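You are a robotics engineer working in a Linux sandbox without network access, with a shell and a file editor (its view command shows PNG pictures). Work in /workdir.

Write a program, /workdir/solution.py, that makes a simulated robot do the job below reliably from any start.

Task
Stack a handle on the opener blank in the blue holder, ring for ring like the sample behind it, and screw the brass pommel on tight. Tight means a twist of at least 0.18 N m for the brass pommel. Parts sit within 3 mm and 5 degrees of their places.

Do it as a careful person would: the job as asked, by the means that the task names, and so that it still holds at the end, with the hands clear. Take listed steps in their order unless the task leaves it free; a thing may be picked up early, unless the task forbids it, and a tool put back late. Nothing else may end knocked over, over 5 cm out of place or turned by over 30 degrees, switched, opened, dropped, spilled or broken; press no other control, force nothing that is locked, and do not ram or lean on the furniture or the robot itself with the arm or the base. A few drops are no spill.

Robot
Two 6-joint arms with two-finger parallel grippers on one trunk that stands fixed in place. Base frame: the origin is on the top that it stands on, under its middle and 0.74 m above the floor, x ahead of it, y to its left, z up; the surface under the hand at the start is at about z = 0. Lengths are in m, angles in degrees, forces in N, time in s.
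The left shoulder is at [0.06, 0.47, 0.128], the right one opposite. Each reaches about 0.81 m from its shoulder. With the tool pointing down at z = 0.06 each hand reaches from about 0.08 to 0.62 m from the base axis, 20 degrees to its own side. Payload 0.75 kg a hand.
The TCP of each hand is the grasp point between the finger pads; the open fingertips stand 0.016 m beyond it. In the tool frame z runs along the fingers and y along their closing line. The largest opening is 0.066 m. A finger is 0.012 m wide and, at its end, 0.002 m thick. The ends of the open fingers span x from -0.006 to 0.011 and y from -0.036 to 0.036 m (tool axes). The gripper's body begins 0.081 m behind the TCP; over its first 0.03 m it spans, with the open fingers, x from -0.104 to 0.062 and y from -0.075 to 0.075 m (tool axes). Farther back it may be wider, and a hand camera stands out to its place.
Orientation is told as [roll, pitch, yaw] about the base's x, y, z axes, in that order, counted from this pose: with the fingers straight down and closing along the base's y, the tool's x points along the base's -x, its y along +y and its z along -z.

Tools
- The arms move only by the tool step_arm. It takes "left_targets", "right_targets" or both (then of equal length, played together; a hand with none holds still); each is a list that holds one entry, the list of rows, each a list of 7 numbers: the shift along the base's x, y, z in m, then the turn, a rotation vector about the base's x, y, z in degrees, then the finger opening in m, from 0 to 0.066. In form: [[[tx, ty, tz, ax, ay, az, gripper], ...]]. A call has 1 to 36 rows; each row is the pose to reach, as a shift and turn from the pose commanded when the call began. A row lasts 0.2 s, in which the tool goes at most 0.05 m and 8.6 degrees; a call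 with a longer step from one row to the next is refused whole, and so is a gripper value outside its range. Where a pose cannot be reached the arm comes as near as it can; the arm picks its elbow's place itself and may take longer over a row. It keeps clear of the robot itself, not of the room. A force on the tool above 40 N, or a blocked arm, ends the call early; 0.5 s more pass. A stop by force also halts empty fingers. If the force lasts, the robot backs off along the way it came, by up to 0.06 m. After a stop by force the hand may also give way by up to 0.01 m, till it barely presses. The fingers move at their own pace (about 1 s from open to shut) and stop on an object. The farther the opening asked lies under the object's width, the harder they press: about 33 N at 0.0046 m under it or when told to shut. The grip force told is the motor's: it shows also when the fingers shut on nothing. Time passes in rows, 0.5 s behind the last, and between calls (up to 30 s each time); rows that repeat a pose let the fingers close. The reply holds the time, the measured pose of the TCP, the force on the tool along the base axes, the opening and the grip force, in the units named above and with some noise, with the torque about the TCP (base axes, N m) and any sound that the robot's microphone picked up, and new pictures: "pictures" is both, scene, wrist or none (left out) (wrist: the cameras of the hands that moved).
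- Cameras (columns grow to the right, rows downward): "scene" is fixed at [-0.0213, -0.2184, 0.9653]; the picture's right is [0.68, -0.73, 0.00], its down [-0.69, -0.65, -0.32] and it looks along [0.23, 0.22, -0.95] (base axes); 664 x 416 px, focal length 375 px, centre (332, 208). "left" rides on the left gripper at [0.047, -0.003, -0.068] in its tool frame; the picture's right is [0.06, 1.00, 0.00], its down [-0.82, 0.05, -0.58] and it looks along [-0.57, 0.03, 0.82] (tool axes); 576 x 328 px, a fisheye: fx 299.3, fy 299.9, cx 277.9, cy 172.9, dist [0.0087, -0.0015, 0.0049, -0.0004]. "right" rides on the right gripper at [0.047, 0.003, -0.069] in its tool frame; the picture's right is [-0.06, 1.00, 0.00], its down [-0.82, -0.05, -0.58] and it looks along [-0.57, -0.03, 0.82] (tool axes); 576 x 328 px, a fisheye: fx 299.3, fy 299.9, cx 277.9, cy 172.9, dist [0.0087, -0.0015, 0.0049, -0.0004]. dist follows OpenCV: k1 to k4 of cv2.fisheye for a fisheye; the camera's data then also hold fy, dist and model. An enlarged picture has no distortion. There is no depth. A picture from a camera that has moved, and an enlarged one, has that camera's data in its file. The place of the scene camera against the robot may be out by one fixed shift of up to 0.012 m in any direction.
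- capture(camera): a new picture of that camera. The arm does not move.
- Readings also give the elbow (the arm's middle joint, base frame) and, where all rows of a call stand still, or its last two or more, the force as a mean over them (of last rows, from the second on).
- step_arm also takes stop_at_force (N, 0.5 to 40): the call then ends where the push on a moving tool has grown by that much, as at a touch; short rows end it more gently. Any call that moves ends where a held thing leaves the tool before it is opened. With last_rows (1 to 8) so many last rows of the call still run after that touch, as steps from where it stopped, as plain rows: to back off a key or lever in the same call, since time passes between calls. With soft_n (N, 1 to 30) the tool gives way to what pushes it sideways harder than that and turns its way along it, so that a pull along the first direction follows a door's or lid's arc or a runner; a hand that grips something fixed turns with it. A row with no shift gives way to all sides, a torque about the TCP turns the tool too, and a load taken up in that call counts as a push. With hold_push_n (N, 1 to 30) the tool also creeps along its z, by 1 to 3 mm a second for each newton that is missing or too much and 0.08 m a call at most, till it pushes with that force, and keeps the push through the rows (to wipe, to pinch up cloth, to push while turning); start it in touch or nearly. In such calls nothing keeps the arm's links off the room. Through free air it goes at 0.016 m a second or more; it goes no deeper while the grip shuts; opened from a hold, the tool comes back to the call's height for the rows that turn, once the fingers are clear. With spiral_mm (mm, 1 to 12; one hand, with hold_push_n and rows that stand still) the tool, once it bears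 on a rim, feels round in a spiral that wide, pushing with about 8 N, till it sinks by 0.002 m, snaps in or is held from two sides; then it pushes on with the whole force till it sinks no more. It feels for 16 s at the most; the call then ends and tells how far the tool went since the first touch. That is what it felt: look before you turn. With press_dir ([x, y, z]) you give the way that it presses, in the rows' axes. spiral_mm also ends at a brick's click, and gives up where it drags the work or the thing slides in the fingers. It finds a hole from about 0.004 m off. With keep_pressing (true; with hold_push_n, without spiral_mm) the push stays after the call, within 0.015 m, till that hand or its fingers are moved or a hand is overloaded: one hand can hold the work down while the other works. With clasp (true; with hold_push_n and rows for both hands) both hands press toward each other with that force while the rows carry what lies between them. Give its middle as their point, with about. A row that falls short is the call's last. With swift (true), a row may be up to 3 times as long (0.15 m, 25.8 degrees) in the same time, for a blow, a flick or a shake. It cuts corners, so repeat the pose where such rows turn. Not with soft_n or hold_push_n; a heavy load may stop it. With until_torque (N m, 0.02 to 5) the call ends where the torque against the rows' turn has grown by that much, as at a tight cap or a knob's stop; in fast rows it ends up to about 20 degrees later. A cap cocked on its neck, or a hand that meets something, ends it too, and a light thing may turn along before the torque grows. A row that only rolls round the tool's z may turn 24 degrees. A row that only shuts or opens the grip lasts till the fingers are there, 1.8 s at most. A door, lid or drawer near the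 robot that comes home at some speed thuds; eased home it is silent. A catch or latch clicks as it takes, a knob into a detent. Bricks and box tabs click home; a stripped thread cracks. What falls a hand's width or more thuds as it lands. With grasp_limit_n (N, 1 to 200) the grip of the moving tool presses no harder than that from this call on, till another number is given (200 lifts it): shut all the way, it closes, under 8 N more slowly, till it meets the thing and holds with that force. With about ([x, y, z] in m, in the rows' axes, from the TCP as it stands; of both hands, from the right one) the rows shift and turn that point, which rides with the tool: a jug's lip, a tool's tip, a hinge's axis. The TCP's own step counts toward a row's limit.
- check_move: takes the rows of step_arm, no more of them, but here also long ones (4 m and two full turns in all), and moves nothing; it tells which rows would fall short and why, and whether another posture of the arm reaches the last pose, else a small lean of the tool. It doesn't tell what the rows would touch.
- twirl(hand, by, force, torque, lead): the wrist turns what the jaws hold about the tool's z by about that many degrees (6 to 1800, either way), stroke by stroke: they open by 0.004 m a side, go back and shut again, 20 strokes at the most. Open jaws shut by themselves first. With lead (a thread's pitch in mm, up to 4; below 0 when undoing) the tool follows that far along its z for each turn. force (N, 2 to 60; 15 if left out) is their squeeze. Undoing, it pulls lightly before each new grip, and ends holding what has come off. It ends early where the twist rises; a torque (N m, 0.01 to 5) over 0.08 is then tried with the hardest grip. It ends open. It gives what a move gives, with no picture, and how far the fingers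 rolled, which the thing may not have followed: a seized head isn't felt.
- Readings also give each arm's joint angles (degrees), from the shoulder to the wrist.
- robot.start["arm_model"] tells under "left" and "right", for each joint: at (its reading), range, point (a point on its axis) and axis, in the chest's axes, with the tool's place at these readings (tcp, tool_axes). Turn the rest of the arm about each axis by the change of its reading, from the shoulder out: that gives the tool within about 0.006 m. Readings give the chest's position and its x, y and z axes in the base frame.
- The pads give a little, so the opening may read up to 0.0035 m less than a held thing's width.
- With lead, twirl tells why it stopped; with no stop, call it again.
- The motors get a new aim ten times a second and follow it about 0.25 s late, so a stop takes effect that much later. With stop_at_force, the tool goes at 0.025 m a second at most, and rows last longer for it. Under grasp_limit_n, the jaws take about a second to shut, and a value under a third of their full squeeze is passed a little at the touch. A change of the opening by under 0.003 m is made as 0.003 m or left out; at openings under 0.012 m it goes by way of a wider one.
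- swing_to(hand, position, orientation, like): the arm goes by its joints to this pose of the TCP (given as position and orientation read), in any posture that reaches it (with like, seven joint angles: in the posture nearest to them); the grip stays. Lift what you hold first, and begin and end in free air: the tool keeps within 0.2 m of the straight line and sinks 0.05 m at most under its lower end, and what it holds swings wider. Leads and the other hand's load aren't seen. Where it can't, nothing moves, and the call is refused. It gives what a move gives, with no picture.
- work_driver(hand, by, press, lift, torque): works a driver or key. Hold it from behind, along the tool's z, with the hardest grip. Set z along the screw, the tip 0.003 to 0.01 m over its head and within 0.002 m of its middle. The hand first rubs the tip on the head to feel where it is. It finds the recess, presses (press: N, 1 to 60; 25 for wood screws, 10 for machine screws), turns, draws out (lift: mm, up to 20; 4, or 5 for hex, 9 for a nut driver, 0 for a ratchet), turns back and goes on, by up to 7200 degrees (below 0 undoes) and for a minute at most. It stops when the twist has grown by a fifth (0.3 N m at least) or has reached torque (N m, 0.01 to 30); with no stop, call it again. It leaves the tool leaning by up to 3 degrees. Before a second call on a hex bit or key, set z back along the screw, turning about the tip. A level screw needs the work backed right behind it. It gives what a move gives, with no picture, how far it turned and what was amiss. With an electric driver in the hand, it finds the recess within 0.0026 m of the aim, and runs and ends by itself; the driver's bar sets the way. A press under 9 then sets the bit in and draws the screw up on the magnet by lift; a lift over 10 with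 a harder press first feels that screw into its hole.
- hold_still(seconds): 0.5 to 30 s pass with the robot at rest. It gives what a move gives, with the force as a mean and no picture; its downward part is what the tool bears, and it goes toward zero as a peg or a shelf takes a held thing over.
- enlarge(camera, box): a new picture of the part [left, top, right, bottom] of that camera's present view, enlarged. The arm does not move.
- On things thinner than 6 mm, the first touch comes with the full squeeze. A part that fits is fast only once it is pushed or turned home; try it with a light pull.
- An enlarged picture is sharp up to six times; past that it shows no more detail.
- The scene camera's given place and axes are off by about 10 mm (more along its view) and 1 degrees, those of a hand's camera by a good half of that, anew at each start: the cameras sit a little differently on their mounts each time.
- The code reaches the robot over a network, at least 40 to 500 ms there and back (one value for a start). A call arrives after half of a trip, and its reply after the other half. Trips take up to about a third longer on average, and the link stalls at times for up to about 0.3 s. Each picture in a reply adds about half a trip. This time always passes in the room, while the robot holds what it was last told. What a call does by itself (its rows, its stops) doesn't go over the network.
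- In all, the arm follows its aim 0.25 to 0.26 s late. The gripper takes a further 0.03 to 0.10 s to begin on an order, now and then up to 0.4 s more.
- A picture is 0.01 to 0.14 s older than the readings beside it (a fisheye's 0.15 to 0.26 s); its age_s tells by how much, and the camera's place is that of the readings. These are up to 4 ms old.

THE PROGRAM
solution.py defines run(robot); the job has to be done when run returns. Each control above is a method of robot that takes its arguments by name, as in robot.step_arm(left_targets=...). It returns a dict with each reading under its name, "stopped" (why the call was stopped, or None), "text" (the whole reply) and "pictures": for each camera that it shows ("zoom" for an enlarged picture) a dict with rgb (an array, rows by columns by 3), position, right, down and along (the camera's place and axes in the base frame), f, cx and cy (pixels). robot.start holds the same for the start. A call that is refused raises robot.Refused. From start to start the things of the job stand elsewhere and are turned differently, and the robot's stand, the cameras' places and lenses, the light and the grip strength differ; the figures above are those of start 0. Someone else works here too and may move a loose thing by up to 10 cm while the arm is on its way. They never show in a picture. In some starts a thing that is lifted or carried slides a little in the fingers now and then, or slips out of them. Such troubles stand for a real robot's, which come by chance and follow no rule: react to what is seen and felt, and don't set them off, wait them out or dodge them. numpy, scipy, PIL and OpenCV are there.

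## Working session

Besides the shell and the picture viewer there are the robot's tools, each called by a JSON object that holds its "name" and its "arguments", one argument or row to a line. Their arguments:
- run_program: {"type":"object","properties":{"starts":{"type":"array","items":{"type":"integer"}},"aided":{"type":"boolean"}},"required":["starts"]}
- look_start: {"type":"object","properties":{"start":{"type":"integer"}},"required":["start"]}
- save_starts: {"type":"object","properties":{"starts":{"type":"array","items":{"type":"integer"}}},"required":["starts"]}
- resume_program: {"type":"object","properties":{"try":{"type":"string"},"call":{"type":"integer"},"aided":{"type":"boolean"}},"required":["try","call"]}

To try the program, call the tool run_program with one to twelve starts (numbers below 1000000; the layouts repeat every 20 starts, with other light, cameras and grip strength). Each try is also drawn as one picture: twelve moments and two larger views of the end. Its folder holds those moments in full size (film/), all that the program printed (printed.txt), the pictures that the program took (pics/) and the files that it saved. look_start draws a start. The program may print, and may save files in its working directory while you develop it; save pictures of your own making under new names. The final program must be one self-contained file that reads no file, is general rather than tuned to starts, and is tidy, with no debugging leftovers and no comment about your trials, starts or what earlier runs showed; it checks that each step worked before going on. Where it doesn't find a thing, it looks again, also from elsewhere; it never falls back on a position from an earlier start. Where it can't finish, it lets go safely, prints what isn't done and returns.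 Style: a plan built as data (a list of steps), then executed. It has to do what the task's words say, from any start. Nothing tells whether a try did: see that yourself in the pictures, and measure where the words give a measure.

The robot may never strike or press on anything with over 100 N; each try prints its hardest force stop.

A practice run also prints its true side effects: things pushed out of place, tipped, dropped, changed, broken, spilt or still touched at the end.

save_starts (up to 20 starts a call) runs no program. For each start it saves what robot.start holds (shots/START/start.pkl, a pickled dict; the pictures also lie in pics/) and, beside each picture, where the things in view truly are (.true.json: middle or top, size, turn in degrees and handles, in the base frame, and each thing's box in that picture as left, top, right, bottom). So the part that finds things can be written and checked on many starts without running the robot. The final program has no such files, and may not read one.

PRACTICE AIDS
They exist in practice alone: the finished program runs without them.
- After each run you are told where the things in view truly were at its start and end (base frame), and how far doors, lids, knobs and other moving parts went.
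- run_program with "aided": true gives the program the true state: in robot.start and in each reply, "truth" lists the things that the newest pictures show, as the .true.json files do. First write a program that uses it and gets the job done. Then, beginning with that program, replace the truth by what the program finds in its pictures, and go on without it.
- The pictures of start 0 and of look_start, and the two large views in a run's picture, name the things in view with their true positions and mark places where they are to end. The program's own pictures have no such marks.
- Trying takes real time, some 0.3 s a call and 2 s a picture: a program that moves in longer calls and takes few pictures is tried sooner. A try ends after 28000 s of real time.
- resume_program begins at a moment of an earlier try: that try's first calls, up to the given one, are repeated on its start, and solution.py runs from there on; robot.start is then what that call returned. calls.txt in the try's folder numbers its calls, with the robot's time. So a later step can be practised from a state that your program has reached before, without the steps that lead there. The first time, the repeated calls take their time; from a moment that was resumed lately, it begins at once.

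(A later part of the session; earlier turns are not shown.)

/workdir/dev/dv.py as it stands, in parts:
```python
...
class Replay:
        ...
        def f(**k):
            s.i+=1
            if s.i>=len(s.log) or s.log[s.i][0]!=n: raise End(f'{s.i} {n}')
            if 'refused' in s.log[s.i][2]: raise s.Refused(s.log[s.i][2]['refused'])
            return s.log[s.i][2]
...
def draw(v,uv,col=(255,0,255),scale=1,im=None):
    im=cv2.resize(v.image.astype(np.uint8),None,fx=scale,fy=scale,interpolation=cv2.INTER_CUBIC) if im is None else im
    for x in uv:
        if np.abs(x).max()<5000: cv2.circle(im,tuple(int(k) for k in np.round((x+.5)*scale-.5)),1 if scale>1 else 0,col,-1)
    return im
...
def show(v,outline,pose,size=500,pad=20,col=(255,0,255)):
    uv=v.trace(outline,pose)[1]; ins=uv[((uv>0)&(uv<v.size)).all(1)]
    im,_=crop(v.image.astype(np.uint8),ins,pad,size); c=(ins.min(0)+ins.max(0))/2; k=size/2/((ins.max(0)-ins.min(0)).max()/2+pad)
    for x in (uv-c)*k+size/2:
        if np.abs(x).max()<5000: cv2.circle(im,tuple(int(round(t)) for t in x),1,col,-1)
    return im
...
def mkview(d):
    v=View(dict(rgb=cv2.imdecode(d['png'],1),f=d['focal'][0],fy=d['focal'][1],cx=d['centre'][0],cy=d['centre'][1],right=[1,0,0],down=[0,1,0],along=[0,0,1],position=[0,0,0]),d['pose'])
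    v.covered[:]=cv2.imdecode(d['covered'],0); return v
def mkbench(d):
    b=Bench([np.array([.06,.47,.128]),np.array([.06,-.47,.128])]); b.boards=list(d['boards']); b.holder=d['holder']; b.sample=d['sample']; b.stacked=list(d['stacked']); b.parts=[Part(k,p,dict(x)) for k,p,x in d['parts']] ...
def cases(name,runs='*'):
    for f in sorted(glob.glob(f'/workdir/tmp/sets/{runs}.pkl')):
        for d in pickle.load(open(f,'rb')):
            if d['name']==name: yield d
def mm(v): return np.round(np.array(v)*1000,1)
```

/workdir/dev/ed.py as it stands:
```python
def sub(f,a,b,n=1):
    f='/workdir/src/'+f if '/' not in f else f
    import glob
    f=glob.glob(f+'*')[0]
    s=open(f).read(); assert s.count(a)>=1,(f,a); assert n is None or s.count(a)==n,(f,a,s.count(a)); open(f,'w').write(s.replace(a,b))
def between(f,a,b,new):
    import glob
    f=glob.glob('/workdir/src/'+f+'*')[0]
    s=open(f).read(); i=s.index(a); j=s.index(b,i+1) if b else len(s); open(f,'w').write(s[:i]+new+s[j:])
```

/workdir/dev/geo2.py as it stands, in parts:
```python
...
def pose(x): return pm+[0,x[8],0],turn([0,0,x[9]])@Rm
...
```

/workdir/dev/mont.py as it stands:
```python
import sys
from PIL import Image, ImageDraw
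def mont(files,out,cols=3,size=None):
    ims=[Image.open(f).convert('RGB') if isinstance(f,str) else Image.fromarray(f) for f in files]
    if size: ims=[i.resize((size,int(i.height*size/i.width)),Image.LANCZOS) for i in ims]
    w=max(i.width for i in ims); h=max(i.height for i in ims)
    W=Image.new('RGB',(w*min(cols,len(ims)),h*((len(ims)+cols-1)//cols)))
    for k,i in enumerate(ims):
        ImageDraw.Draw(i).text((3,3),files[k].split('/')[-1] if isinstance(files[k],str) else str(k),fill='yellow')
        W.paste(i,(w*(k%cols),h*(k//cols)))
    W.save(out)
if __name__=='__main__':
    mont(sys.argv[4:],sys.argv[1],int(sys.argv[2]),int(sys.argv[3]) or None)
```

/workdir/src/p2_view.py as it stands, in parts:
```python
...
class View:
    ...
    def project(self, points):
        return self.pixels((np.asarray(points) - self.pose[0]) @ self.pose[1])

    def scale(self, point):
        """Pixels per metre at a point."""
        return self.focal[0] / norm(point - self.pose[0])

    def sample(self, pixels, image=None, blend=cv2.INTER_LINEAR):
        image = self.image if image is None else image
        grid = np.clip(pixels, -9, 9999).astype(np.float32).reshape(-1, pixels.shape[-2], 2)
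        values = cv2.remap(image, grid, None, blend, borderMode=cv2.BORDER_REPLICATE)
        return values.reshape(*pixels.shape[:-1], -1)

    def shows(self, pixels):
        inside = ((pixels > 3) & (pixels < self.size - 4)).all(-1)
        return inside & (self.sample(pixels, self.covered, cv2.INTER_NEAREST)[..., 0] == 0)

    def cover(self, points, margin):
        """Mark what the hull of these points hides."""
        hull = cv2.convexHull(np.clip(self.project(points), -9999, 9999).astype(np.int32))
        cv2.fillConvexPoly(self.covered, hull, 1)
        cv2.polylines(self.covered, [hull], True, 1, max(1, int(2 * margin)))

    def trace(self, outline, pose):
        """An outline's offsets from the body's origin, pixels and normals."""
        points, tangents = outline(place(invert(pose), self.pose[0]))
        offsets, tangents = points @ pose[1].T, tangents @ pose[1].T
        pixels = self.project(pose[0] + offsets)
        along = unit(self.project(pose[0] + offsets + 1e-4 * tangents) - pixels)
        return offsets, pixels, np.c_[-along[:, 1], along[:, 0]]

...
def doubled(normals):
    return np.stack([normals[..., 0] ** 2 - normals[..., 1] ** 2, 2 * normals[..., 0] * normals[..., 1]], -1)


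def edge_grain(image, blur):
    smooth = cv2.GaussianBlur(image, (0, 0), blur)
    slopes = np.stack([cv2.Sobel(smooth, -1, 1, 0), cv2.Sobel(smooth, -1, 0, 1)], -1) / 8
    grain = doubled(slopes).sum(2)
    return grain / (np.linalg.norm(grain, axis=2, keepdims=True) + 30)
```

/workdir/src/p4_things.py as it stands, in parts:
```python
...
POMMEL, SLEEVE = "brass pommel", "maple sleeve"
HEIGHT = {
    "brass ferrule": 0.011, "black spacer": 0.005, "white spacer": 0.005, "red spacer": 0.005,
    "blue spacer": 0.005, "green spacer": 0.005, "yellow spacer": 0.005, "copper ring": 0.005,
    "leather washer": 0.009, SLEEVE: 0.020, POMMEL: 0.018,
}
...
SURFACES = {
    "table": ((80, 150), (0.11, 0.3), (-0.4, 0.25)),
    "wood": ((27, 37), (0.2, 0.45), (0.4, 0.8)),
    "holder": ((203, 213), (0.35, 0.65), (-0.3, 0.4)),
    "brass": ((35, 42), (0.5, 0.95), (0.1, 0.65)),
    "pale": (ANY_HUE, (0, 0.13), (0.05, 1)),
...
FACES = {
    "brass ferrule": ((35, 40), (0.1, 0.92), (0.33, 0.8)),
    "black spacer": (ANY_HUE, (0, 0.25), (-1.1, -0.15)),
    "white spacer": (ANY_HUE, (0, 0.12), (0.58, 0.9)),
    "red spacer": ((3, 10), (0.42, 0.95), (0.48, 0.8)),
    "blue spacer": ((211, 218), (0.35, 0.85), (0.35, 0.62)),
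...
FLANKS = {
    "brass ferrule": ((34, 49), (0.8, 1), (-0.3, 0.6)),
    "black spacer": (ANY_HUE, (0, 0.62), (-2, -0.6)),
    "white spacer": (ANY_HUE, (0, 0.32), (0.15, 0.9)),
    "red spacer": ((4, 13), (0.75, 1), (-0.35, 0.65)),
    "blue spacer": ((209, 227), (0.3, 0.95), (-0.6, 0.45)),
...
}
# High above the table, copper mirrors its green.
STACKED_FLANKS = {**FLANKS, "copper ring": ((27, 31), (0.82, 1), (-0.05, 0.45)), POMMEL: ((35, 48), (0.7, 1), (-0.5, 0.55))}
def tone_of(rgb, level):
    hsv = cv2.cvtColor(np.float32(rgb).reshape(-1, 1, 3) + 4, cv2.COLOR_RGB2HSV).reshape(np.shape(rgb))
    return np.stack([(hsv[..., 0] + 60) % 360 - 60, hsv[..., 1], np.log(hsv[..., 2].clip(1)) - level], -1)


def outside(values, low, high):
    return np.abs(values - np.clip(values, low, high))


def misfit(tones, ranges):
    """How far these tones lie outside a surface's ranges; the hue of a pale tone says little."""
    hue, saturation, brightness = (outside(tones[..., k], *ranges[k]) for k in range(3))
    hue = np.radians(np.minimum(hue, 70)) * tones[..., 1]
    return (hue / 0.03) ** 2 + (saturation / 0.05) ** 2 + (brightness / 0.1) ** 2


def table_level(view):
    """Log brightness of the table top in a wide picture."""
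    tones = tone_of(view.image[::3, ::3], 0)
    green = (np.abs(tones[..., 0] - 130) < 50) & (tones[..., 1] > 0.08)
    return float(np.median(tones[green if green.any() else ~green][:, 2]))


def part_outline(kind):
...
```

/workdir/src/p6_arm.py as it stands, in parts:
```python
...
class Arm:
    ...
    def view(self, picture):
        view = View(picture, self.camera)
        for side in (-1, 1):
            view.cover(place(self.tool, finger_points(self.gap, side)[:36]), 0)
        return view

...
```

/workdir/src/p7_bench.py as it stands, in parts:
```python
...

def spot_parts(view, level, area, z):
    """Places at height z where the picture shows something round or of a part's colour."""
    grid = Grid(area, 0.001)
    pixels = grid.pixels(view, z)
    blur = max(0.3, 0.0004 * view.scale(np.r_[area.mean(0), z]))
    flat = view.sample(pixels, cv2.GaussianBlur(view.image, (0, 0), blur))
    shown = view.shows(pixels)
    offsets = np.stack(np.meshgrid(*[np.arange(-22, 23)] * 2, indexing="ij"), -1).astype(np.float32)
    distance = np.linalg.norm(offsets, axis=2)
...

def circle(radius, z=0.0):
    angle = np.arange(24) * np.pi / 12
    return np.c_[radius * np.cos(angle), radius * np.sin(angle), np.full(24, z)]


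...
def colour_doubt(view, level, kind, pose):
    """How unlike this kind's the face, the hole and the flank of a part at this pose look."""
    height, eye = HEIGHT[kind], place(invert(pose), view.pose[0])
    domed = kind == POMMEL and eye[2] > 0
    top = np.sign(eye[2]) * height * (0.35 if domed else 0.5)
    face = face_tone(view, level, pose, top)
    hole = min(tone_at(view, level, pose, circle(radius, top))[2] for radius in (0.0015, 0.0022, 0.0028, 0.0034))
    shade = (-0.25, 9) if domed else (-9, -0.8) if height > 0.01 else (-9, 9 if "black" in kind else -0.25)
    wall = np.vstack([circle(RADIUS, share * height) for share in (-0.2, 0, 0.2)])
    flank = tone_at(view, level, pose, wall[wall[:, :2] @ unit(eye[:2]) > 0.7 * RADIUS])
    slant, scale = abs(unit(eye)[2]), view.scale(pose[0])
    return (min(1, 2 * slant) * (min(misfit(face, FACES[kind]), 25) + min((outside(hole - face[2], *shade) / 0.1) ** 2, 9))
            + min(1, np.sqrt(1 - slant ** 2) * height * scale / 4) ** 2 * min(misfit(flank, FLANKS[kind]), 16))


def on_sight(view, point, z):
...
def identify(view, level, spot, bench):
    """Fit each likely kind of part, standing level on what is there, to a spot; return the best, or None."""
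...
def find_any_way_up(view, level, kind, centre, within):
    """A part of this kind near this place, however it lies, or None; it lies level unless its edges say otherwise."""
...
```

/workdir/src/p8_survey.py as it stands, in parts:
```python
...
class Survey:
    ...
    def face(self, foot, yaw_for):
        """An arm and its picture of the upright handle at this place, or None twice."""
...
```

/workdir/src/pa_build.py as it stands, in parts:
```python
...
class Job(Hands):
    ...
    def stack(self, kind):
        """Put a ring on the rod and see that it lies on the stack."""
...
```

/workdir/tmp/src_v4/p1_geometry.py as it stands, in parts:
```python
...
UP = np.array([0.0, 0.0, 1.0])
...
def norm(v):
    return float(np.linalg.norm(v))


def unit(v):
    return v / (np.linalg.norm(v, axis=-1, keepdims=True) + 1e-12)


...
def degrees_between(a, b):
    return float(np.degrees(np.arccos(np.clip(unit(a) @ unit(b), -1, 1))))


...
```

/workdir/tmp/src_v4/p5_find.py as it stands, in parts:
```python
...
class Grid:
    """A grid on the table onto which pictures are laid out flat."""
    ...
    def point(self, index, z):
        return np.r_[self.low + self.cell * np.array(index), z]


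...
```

View /workdir/tmp/m.png

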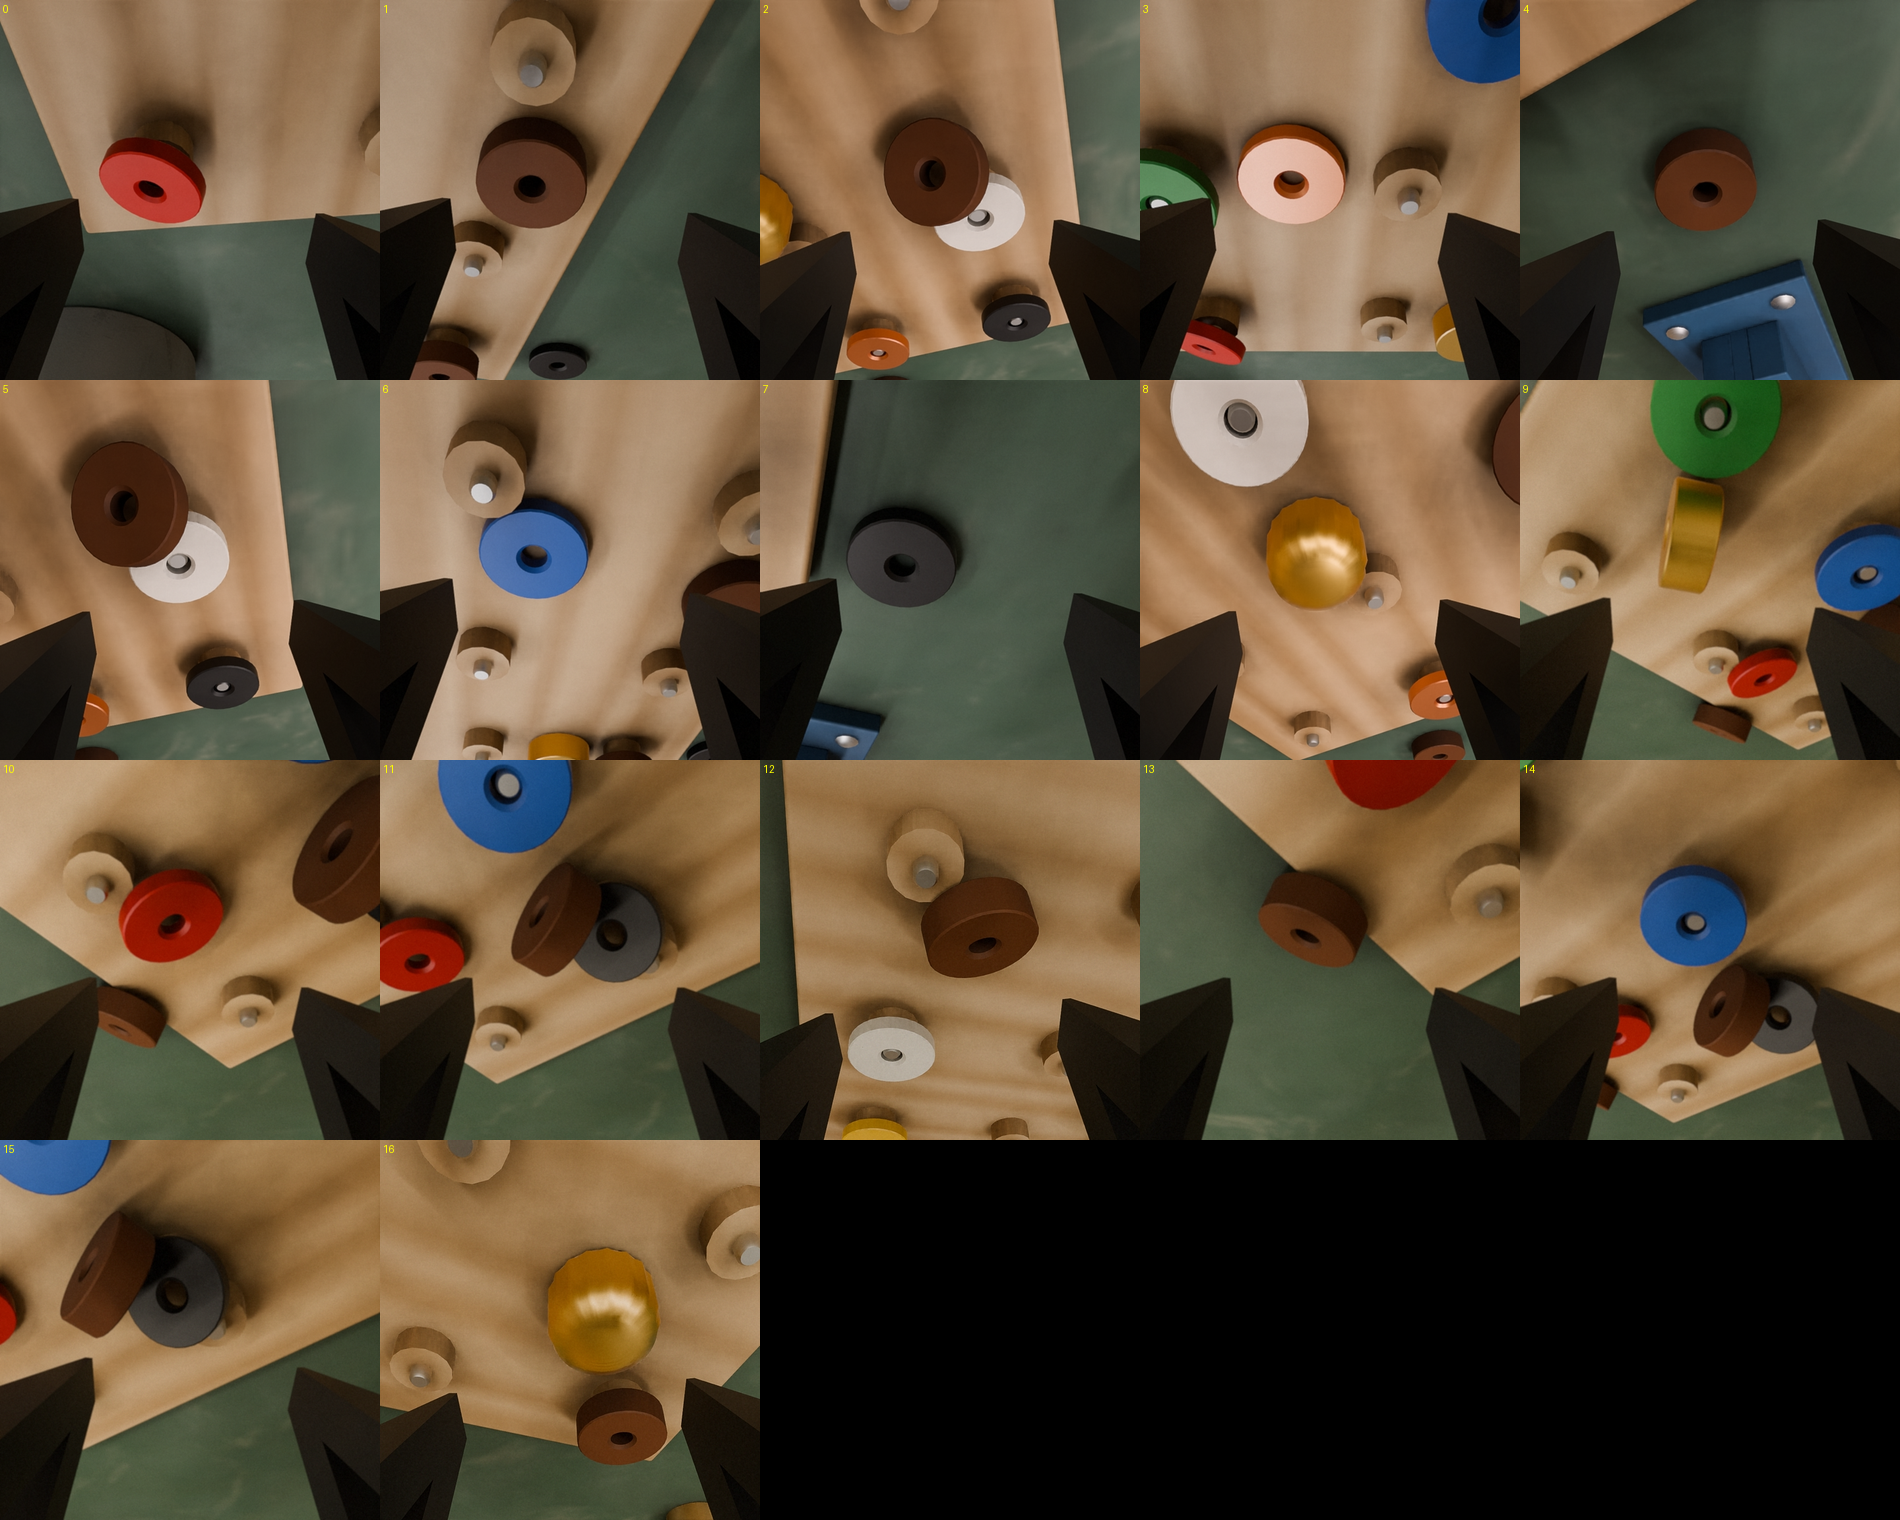

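```bash
cd /workdir/dev; cat > tw.py <<'EOF'
from dv import *
def lit(kind): return tuple((min(a[0],b[0]),max(a[1],b[1])) for a,b in zip(FACES[kind],FLANKS[kind]))
def member(tones,kind):
    table, wood = (misfit(tones, SURFACES[name]) for name in ("table", "wood"))
    ground = np.minimum(9, table if kind == SLEEVE else np.minimum(table, wood + 1))
    return 0.5 + 0.5 * np.tanh((ground - misfit(tones, lit(kind))) / 2)
d=list(cases('wide',sys.argv[1]))[int(sys.argv[2])]
v=mkview(d['view']); t=tone_of(cv2.GaussianBlur(v.image,(0,0),.7),d['level'])
ims=[v.image.astype(np.uint8)]+[np.dstack([member(t,k)*255]*3).astype(np.uint8) for k in HEIGHT if 'green' not in k and 'yellow' not in k]
print([k for k in HEIGHT if 'green' not in k and 'yellow' not in k])
mont(ims,'/workdir/tmp/m.png',5,400)
EOF
python3 - <<'EOF'
from dv import *
ims=[]
for s in (2,5):
    W=list(cases('wide',f'027_start{s}'))
    ims+=[mkview(d['view']).image.astype(np.uint8) for d in W]
mont(ims,'/workdir/tmp/m2.png',7,280)
EOF
python3 tw.py 027_start5 8
```

```text
['brass ferrule', 'black spacer', 'white spacer', 'red spacer', 'blue spacer', 'copper ring', 'leather washer', 'maple sleeve', 'brass pommel']
```

View /workdir/tmp/m2.png

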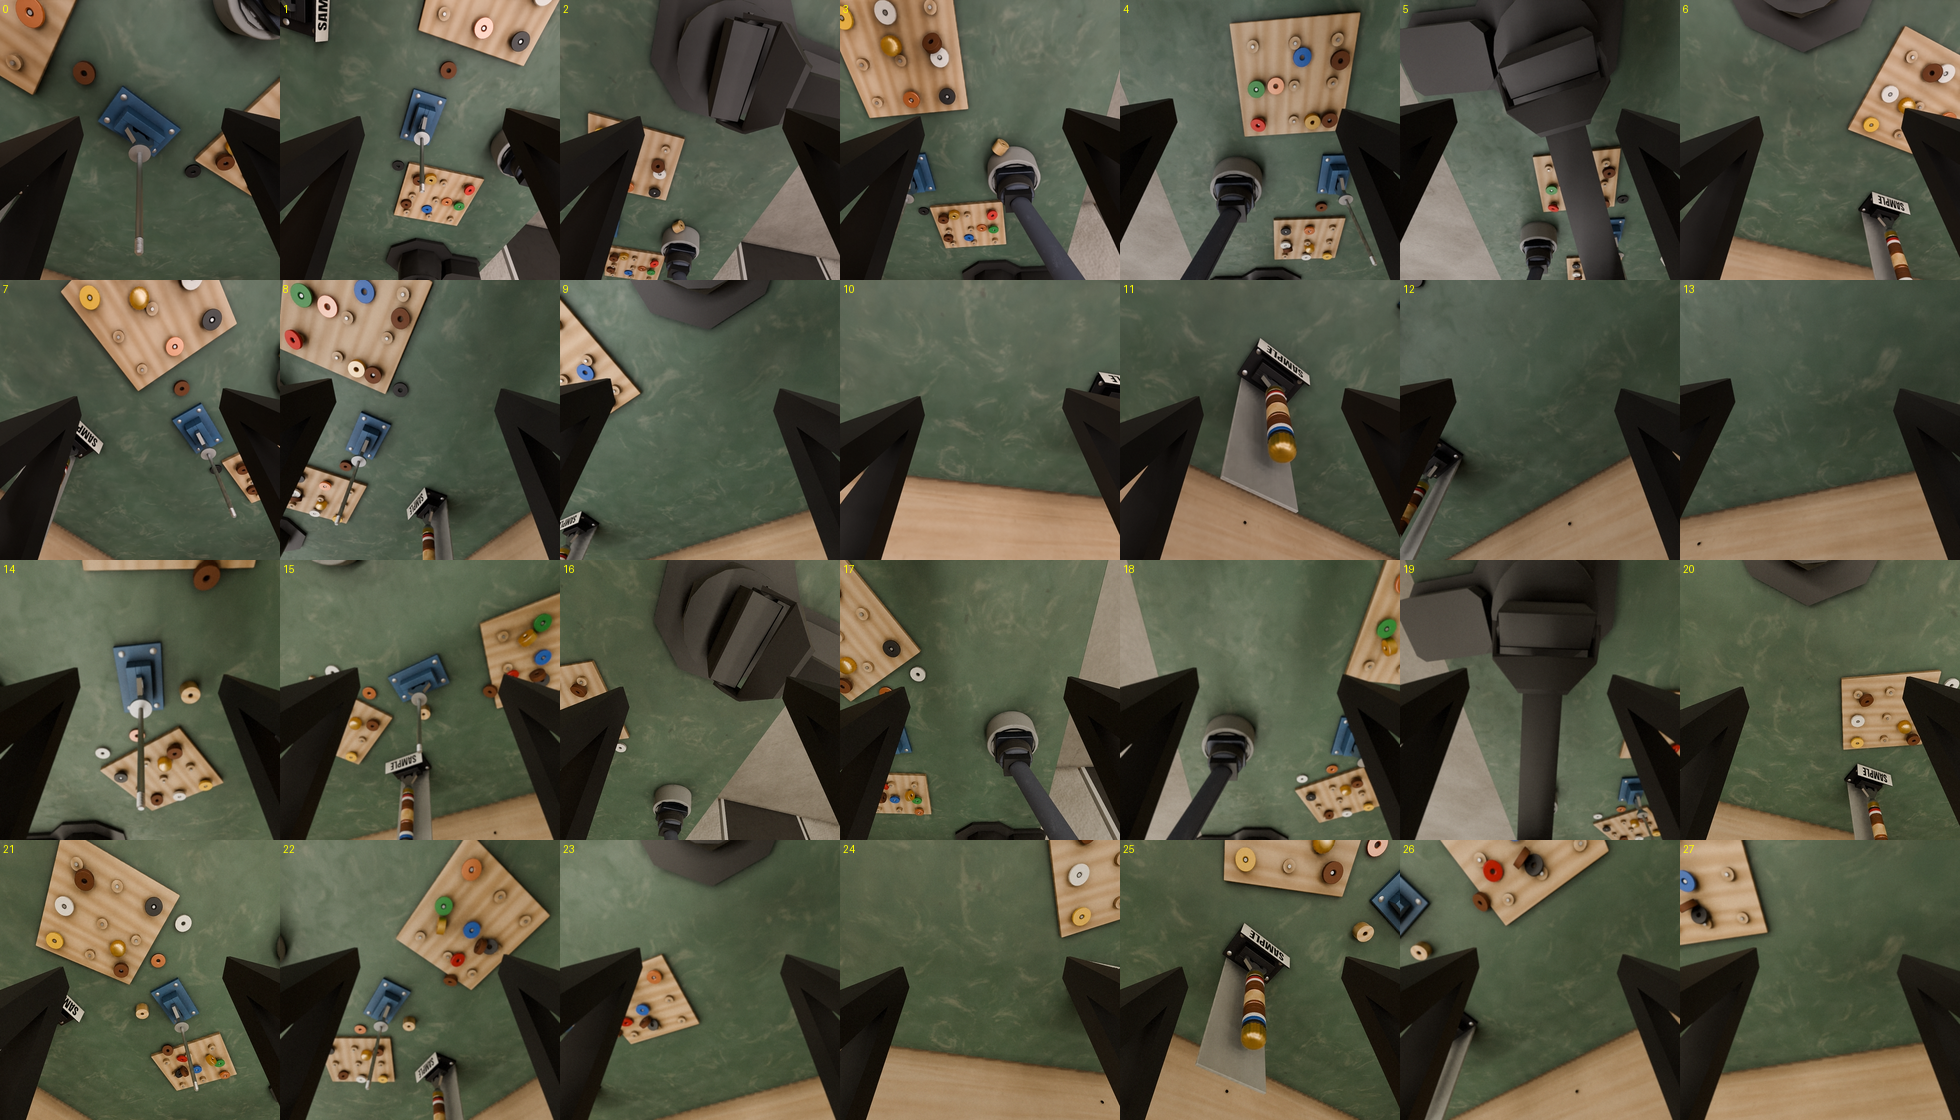

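View /workdir/tmp/m.png

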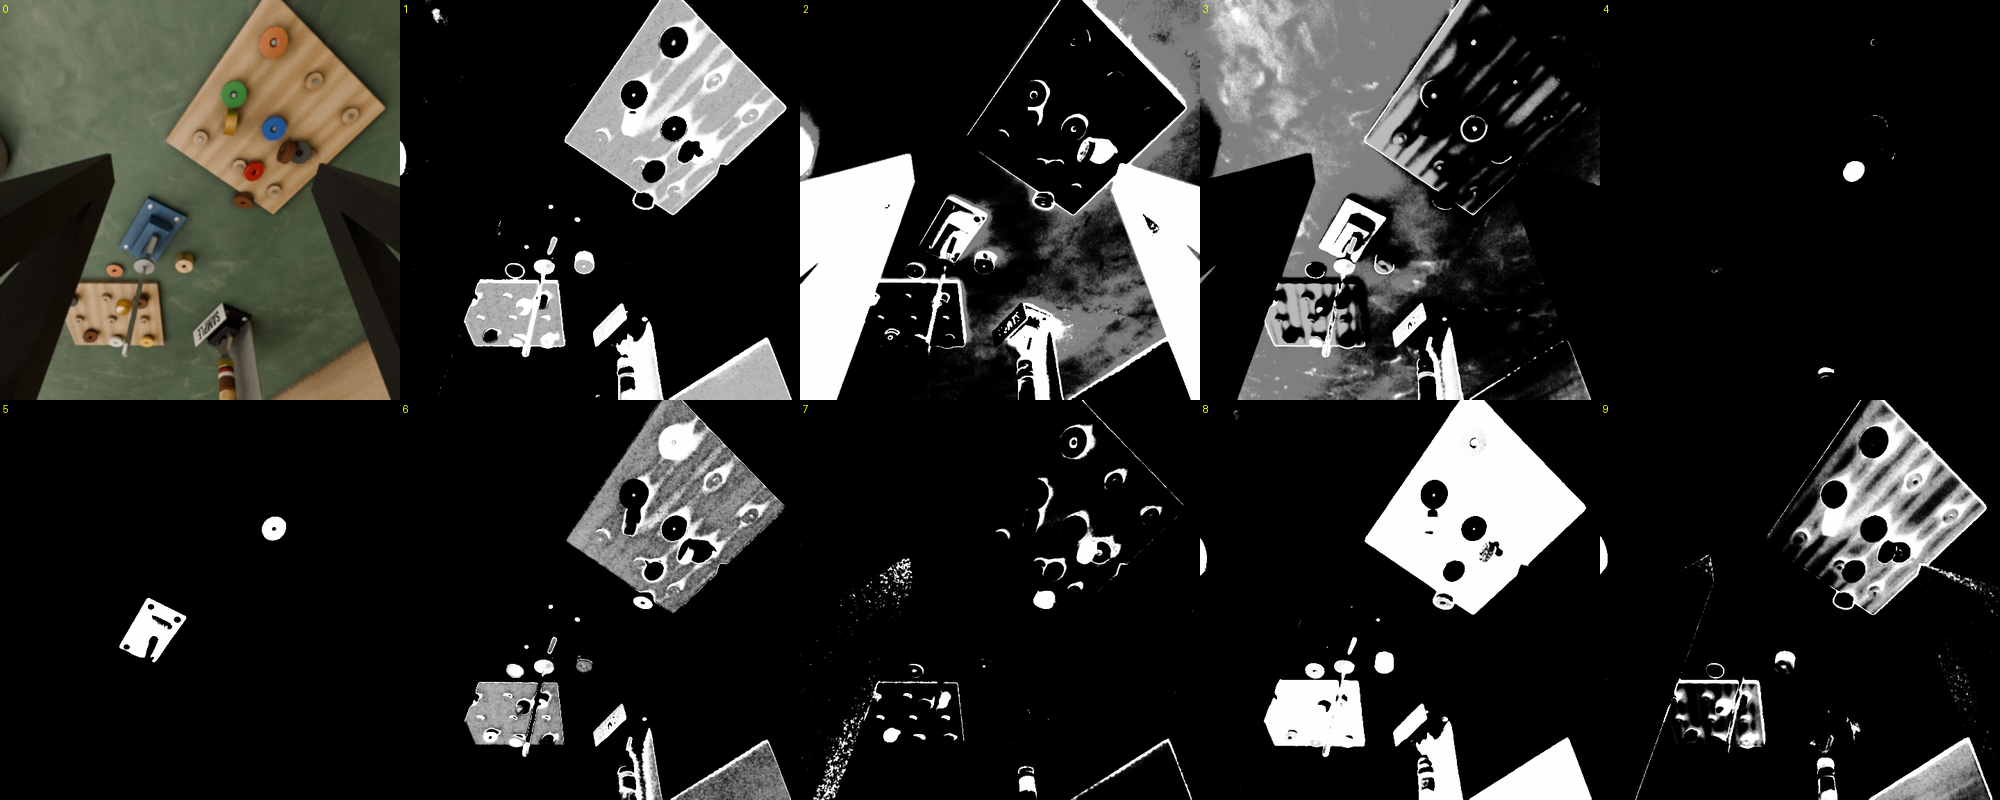

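```bash
cd /workdir/dev; cat > tc.py <<'EOF'
from dv import *
import dv
last={}
f0=fit_doubt
def fd(v,l,k,fit):
    last['f']=fit; return f0(v,l,k,fit)
dv.fit_doubt=fd
ims=[]
for d in cases('close'):
    v=mkview(d['view']); c=np.array(d['truth']['centre']); k=d['kind']; t0=time.time()
    p=find_any_way_up(v,d['level'],k,c,.016); f=last['f']
    print(len(ims),k,p is not None,'s%.2f'%f.support,'d%.1f'%f0(v,d['level'],k,f),'t%.0f'%degrees_between(f.pose[1][:,2],UP),mm(f.pose[0]-c),'%.1fs'%(time.time()-t0))
    ims.append(show(v,part_outline(k),f.pose,300,50,(0,255,255) if p else (255,0,255)))
mont(ims,'/workdir/tmp/m.png',6)
EOF
python3 tc.py
```

```text
0 red spacer True s0.92 d-2.6 t18 [-10.3  -2.5   1.6] 0.3s
1 leather washer True s0.87 d1.0 t1 [-8.4 -4.6  2.4] 0.3s
2 leather washer True s0.82 d8.4 t44 [ 0.9 -6.3  1.3] 0.3s
3 copper ring True s0.89 d2.3 t1 [-9.5 -2.7  1.4] 0.3s
4 leather washer True s0.85 d-0.6 t1 [-1.1 -4.9  3.8] 0.3s
5 white spacer False s0.68 d20.2 t0 [ 1.1 -5.8  1.8] 0.3s
6 blue spacer True s0.88 d2.2 t1 [-8.8 -3.   1.7] 0.3s
7 black spacer True s0.86 d11.8 t1 [-10.8  -5.6   4. ] 0.3s
8 brass pommel True s0.77 d1.5 t0 [ 1.  -4.6  1.5] 0.3s
9 brass ferrule True s0.59 d7.6 t87 [-9.3  6.   2.3] 0.3s
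10 red spacer True s0.83 d-0.1 t19 [-9.9  4.9  3. ] 0.3s
11 leather washer False s0.57 d34.9 t30 [ 8.  10.9 -6. ] 0.3s
12 leather washer True s0.87 d3.4 t21 [-10.7  -0.6   1.6] 0.3s
13 leather washer True s0.79 d0.9 t33 [-9.1  5.1  4.2] 0.3s
14 blue spacer True s0.85 d-0.8 t0 [-10.4   5.3   2.5] 0.3s
15 black spacer True s0.69 d5.6 t30 [-10.6   5.2   3.1] 0.3s
16 brass pommel True s0.84 d-0.5 t0 [-9.9  0.4  1.7] 0.3s
```

View /workdir/tmp/m.png

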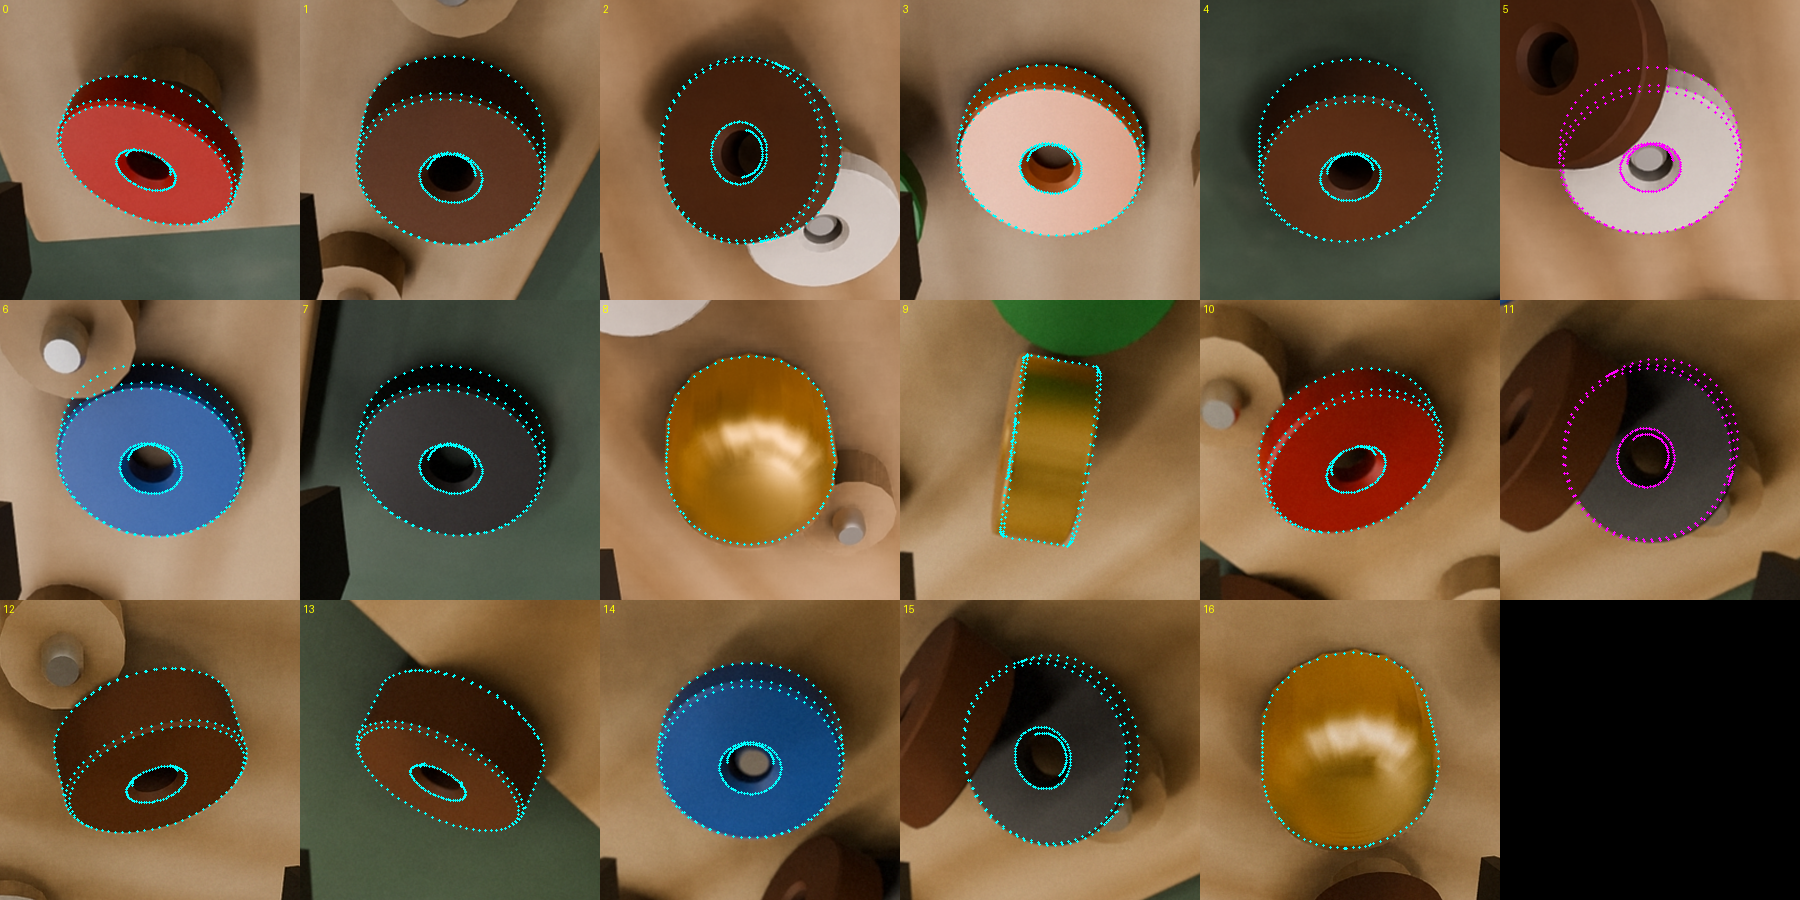

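```bash
cd /workdir/dev; python3 - <<'EOF'
from ed import *
sub('p4','''# High above the table''','''SHADED_GROUNDS = (((60, 160), (0.11, 0.5), (-1.3, 0.25)), ((27, 38), (0.2, 0.62), (-0.7, 0.8)))
# High above the table''')
between('p7','def spot_parts','def circle','''class Overhead:
    """A picture laid out flat round a point, a millimetre to the cell."""
    OFFSETS = np.stack(np.meshgrid(*[np.arange(-22, 23)] * 2, indexing="ij"), -1).astype(np.float32)
    DISTANCE = np.linalg.norm(OFFSETS, axis=2)

    def __init__(self, view, level, point, within):
        self.grid, self.z = Grid(np.array([point[:2] - within, point[:2] + within]), 0.001), point[2]
        pixels = self.grid.pixels(view, self.z)
        self.image = view.sample(pixels, cv2.GaussianBlur(view.image, (0, 0), max(0.3, 0.0004 * view.scale(point))))
        self.shown, self.tones = view.shows(pixels), tone_of(self.image, level)

    def mean(self, image, low, high):
        """At each cell, an image's mean between these distances from it."""
        band = np.float32((self.DISTANCE > low) & (self.DISTANCE < high))
        return cv2.filter2D(np.float32(image), -1, band / band.sum(), borderType=cv2.BORDER_CONSTANT)

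    def roundness(self):
        grain = edge_grain(self.image, 0.9) * self.shown[..., None]
        band = np.exp(-0.5 * (self.DISTANCE - 12.7) ** 2)
        stamp = doubled(unit(self.OFFSETS[..., ::-1])) * band[..., None] / band.sum()
        return sum(cv2.filter2D(grain[..., k], -1, stamp[..., k], borderType=cv2.BORDER_CONSTANT) for k in (0, 1))

    def peaks(self, score, least):
        spots = []
        while score.max() > least:
            i, j = np.unravel_index(score.argmax(), score.shape)
            spots.append(self.grid.point((i, j), self.z))
            cv2.circle(score, (int(j), int(i)), 21, 0, -1)
        return spots

    def spot_parts(self):
        """Places that show something round and of the colour of a part's face."""
        table, wood = (misfit(self.tones, SURFACES[name]) for name in ("table", "wood"))
        colour = 0
        for kind in HEIGHT:
            ground = np.minimum(9, table if kind == SLEEVE else np.minimum(table, wood + 1))
            member = self.shown * (0.5 + 0.5 * np.tanh((ground - misfit(self.tones, FACES[kind])) / 2))
            apart = 1 - 0.55 * self.mean(member + ~self.shown, 16, 22)
            if kind == SLEEVE:
                apart = 0.25 + 0.75 * self.mean(self.shown & (table < wood), 16, 22)
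            colour = np.maximum(colour, self.mean(member, 4.5, 10.5) * apart)
        return self.peaks(colour + self.roundness(), 0.85)

    def spot_colour(self, kind):
        """Places that show a patch of this kind's colour and of about its size, the likeliest first."""
        table, wood = (misfit(self.tones, ranges) for ranges in SHADED_GROUNDS)
        own = misfit(self.tones, any_side(kind))
        member = self.shown & (own < 4) & (own < (table if kind == SLEEVE else np.minimum(table, wood)) - 0.5)
        return self.peaks(self.mean(member, -1, 11) - 2 * self.mean(member, 17, 22), 0.2)


''')
sub('p4','''def table_level''','''def any_side(kind):
    """The ranges of a part's tones, however it lies."""
    return [(min(face[0], flank[0]), max(face[1], flank[1])) for face, flank in zip(FACES[kind], FLANKS[kind])]


def table_level''')
sub('p7','''    slant, scale = abs(unit(eye)[2]), view.scale(pose[0])
    return (min(1, 2 * slant) * (min(misfit(face, FACES[kind]), 25) + min((outside(hole - face[2], *shade) / 0.1) ** 2, 9))
            + min(1, np.sqrt(1 - slant ** 2) * height * scale / 4) ** 2 * min(misfit(flank, FLANKS[kind]), 16))
''','''    slant, scale = abs(unit(eye)[2]), view.scale(pose[0])
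    faces, flanks = (FACES[kind], FLANKS[kind]) if abs(pose[1][2, 2]) > 0.95 else [any_side(kind)] * 2
    return (min(1, 2 * slant) * (min(misfit(face, faces), 25) + min((outside(hole - face[2], *shade) / 0.1) ** 2, 9))
            + min(1, np.sqrt(1 - slant ** 2) * height * scale / 4) ** 2 * min(misfit(flank, flanks), 16))
''')
EOF
cat > tw.py <<'EOF'
from dv import *
ims=[]; S=dict(hit=0,miss=0,false=0)
for d in cases('wide',sys.argv[1]):
    v=mkview(d['view']); b=mkbench(d['bench']); b.cover(v); pt=d['point']+.018*UP
    T=[(k,np.array(t['centre'])) for t in d['truth'] for k in HEIGHT if k in t['name']]
    O=Overhead(v,d['level'],pt,.2); P=[p for p in (identify(v,d['level'],s,b) for s in O.spot_parts()) if p]
    im=v.image.astype(np.uint8).copy(); out=[]
    for p in P: draw(v,v.trace(part_outline(p.kind),p.pose)[1][::3],im=im)
    for k in HEIGHT:
        if 'green' in k or 'yellow' in k: continue
        sp=[s for s in O.spot_colour(k) if all(norm(v.project(p.pose[0])-v.project(s))>.013*v.scale(s) for p in P)]
        for n,s in enumerate(sp):
            ok=any(kk==k and norm((c-s)[:2])<.025 for kk,c in T); out.append(('+' if ok else '-')+k.replace('brass ','')[:4]); S['hit' if ok else 'false']+=1
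            u=v.project(s).astype(int); cv2.putText(im,k.replace('brass ','')[:3]+str(n),(int(u[0]),int(u[1])+8*list(HEIGHT).index(k)%24),0,.45,(0,255,255) if ok else (255,255,0),1); cv2.circle(im,(int(u[0]),int(u[1])),2,(0,255,255),-1)
    print(len(ims),len(P),out); ims.append(im)
print(S)
mont([ims[int(i)] for i in sys.argv[2:]],'/workdir/tmp/m.png',3,620)
EOF
python3 tw.py '027*' 3 4 8 15 21 22
```

```text
0 5 ['+ferr', '-blac', '-mapl', '-mapl', '-mapl', '-mapl', '-mapl', '-mapl', '-mapl', '-mapl', '-mapl', '-mapl', '-mapl', '-mapl', '-mapl', '-pomm']
1 8 ['-ferr', '-ferr', '+ferr', '-blac', '-blac', '-whit', '-whit', '-whit', '-copp', '-copp', '-copp', '-copp', '+leat', '-mapl', '-mapl', '-mapl', '-mapl', '-mapl', '-mapl', '-mapl', '-mapl', '-mapl']
2 3 ['-ferr', '-ferr', '-ferr', '-ferr', '-ferr', '-ferr', '-ferr', '-ferr', '-ferr', '-blac', '-copp', '-leat', '-mapl', '-mapl', '-mapl', '-mapl', '-mapl']
3 5 ['-ferr', '-ferr', '-ferr', '-blac', '-whit', '-whit', '-copp', '-copp', '+leat', '+mapl', '-mapl', '-pomm']
4 7 ['-blac', '-blac', '-blac', '-whit', '-whit', '-whit', '-whit', '-whit', '-blue', '-copp', '-leat', '-mapl']
5 3 ['-ferr', '-ferr', '-ferr', '-ferr', '-ferr', '-ferr', '-ferr', '-ferr', '-ferr', '-blac', '-blac', '-whit', '-whit', '-whit', '-whit', '-whit', '-whit', '-whit', '-whit', '-whit', '-whit', '-copp', '-copp', '-copp', '-copp', '-copp', '-copp', '-copp', '-copp', '-mapl', '-mapl', '-mapl', '-mapl', '-mapl', '-mapl', '-mapl', '-mapl', '-mapl', '-mapl']
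6 5 ['-ferr', '-ferr', '-ferr', '-ferr', '-ferr', '-ferr', '-blac', '-blac', '-blac', '-whit', '-copp', '-copp', '-mapl', '-mapl', '-mapl', '-mapl']
7 6 ['-ferr', '-ferr', '-ferr', '-blac', '-blac', '-blac', '-whit', '+whit', '-whit', '-blue', '-blue', '-copp', '-copp', '-copp', '-mapl', '-mapl', '-mapl', '-mapl', '-mapl']
8 6 ['-ferr', '-ferr', '-blac', '-blac', '-blac', '-whit', '-whit', '-whit', '-whit', '-whit', '-whit', '-whit', '-whit', '-whit', '-whit', '-whit', '-whit', '-whit', '-whit', '-whit', '-whit', '-whit', '-whit', '-blue', '-blue', '-copp', '-copp', '-copp', '-copp', '-copp', '-copp', '+copp', '-copp', '-copp', '-copp', '-mapl', '-mapl', '-mapl', '-mapl', '-mapl']
9 1 ['-ferr', '-ferr', '-ferr', '-blac', '-whit', '-whit', '-whit', '-whit', '-whit', '-whit', '-whit', '-whit', '-whit', '-whit', '-whit', '-whit', '-whit', '-copp', '-copp', '-copp', '-copp', '-copp', '-copp', '-mapl', '-mapl', '-mapl', '-mapl']
10 0 ['-ferr', '-blac', '-whit', '-copp', '-mapl', '-mapl']
11 1 ['-ferr', '-ferr', '-ferr', '-ferr', '-ferr', '-ferr', '-ferr', '-blac', '-blac', '-blac', '-whit', '-whit', '-whit', '-whit', '-whit', '-whit', '-whit', '-blue', '-copp', '-copp', '-copp', '-copp', '-copp', '-copp', '-copp', '-leat', '-mapl', '-mapl', '-mapl', '-mapl', '-mapl', '-mapl', '-mapl', '-pomm', '-pomm']
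12 0 []
13 0 ['-whit', '-whit']
14 7 ['-ferr', '-ferr', '-blac', '-blac', '-blac', '-whit', '-whit', '-whit', '-whit', '-whit', '-whit', '-whit', '+copp', '-mapl', '-mapl', '-mapl', '-mapl', '-mapl', '-pomm']
15 5 ['+ferr', '-ferr', '-ferr', '-ferr', '-whit', '-whit', '+whit', '-whit', '-whit', '-whit', '-whit', '+red ', '-copp', '-copp', '-copp', '-copp', '+leat', '-mapl', '-mapl', '-mapl', '-mapl', '-mapl', '-mapl', '-pomm']
16 0 ['-ferr', '-blac', '-blac', '-blac', '-blac', '-blac', '-blac', '-whit', '-copp', '-copp', '+leat', '-mapl', '-mapl', '-mapl', '-mapl', '-mapl', '-mapl', '-mapl', '-mapl', '-mapl']
17 2 ['+copp', '-leat', '-mapl', '-mapl', '-mapl', '-mapl', '-mapl', '-mapl', '-mapl']
18 2 ['-ferr', '-ferr', '-whit', '-whit', '-whit', '-whit', '-whit', '-whit', '-whit', '-whit', '-whit', '-whit', '-whit', '-copp', '-mapl', '-mapl', '-mapl', '-mapl', '-mapl', '-mapl', '-mapl', '-mapl']
19 0 ['-ferr', '-ferr', '-ferr', '-ferr', '-ferr', '-blac', '-blac', '-blac', '-blac', '-blac', '-blac', '-blac', '-blac', '-blac', '-blac', '-blac', '-whit', '-whit', '-whit', '-mapl', '-mapl', '-mapl', '-mapl', '-mapl']
20 3 ['-blac', '-blac', '-copp', '+leat', '-mapl', '-mapl', '-mapl', '-mapl']
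21 11 ['-mapl']
22 5 ['+ferr', '-whit', '-whit', '-whit', '-whit', '-whit', '-whit', '-whit', '-whit', '-whit', '-whit', '+red ', '-copp', '+copp', '-copp', '+leat', '+leat', '-mapl', '-mapl', '-mapl', '-pomm']
23 2 ['-ferr', '-ferr', '+blac', '-blac', '+red ', '-copp', '+leat', '-mapl', '-mapl', '-mapl', '-mapl']
24 2 ['-mapl']
25 3 ['-ferr', '-ferr', '-blac', '-blac', '-whit', '-mapl', '-mapl', '-mapl', '-mapl', '-mapl', '-mapl', '-mapl', '-mapl', '+pomm']
26 3 ['-copp', '-copp', '+leat', '+leat', '-mapl', '-mapl']
27 2 ['-blac', '-copp', '+leat', '-mapl']
{'hit': 27, 'miss': 0, 'false': 420}
```

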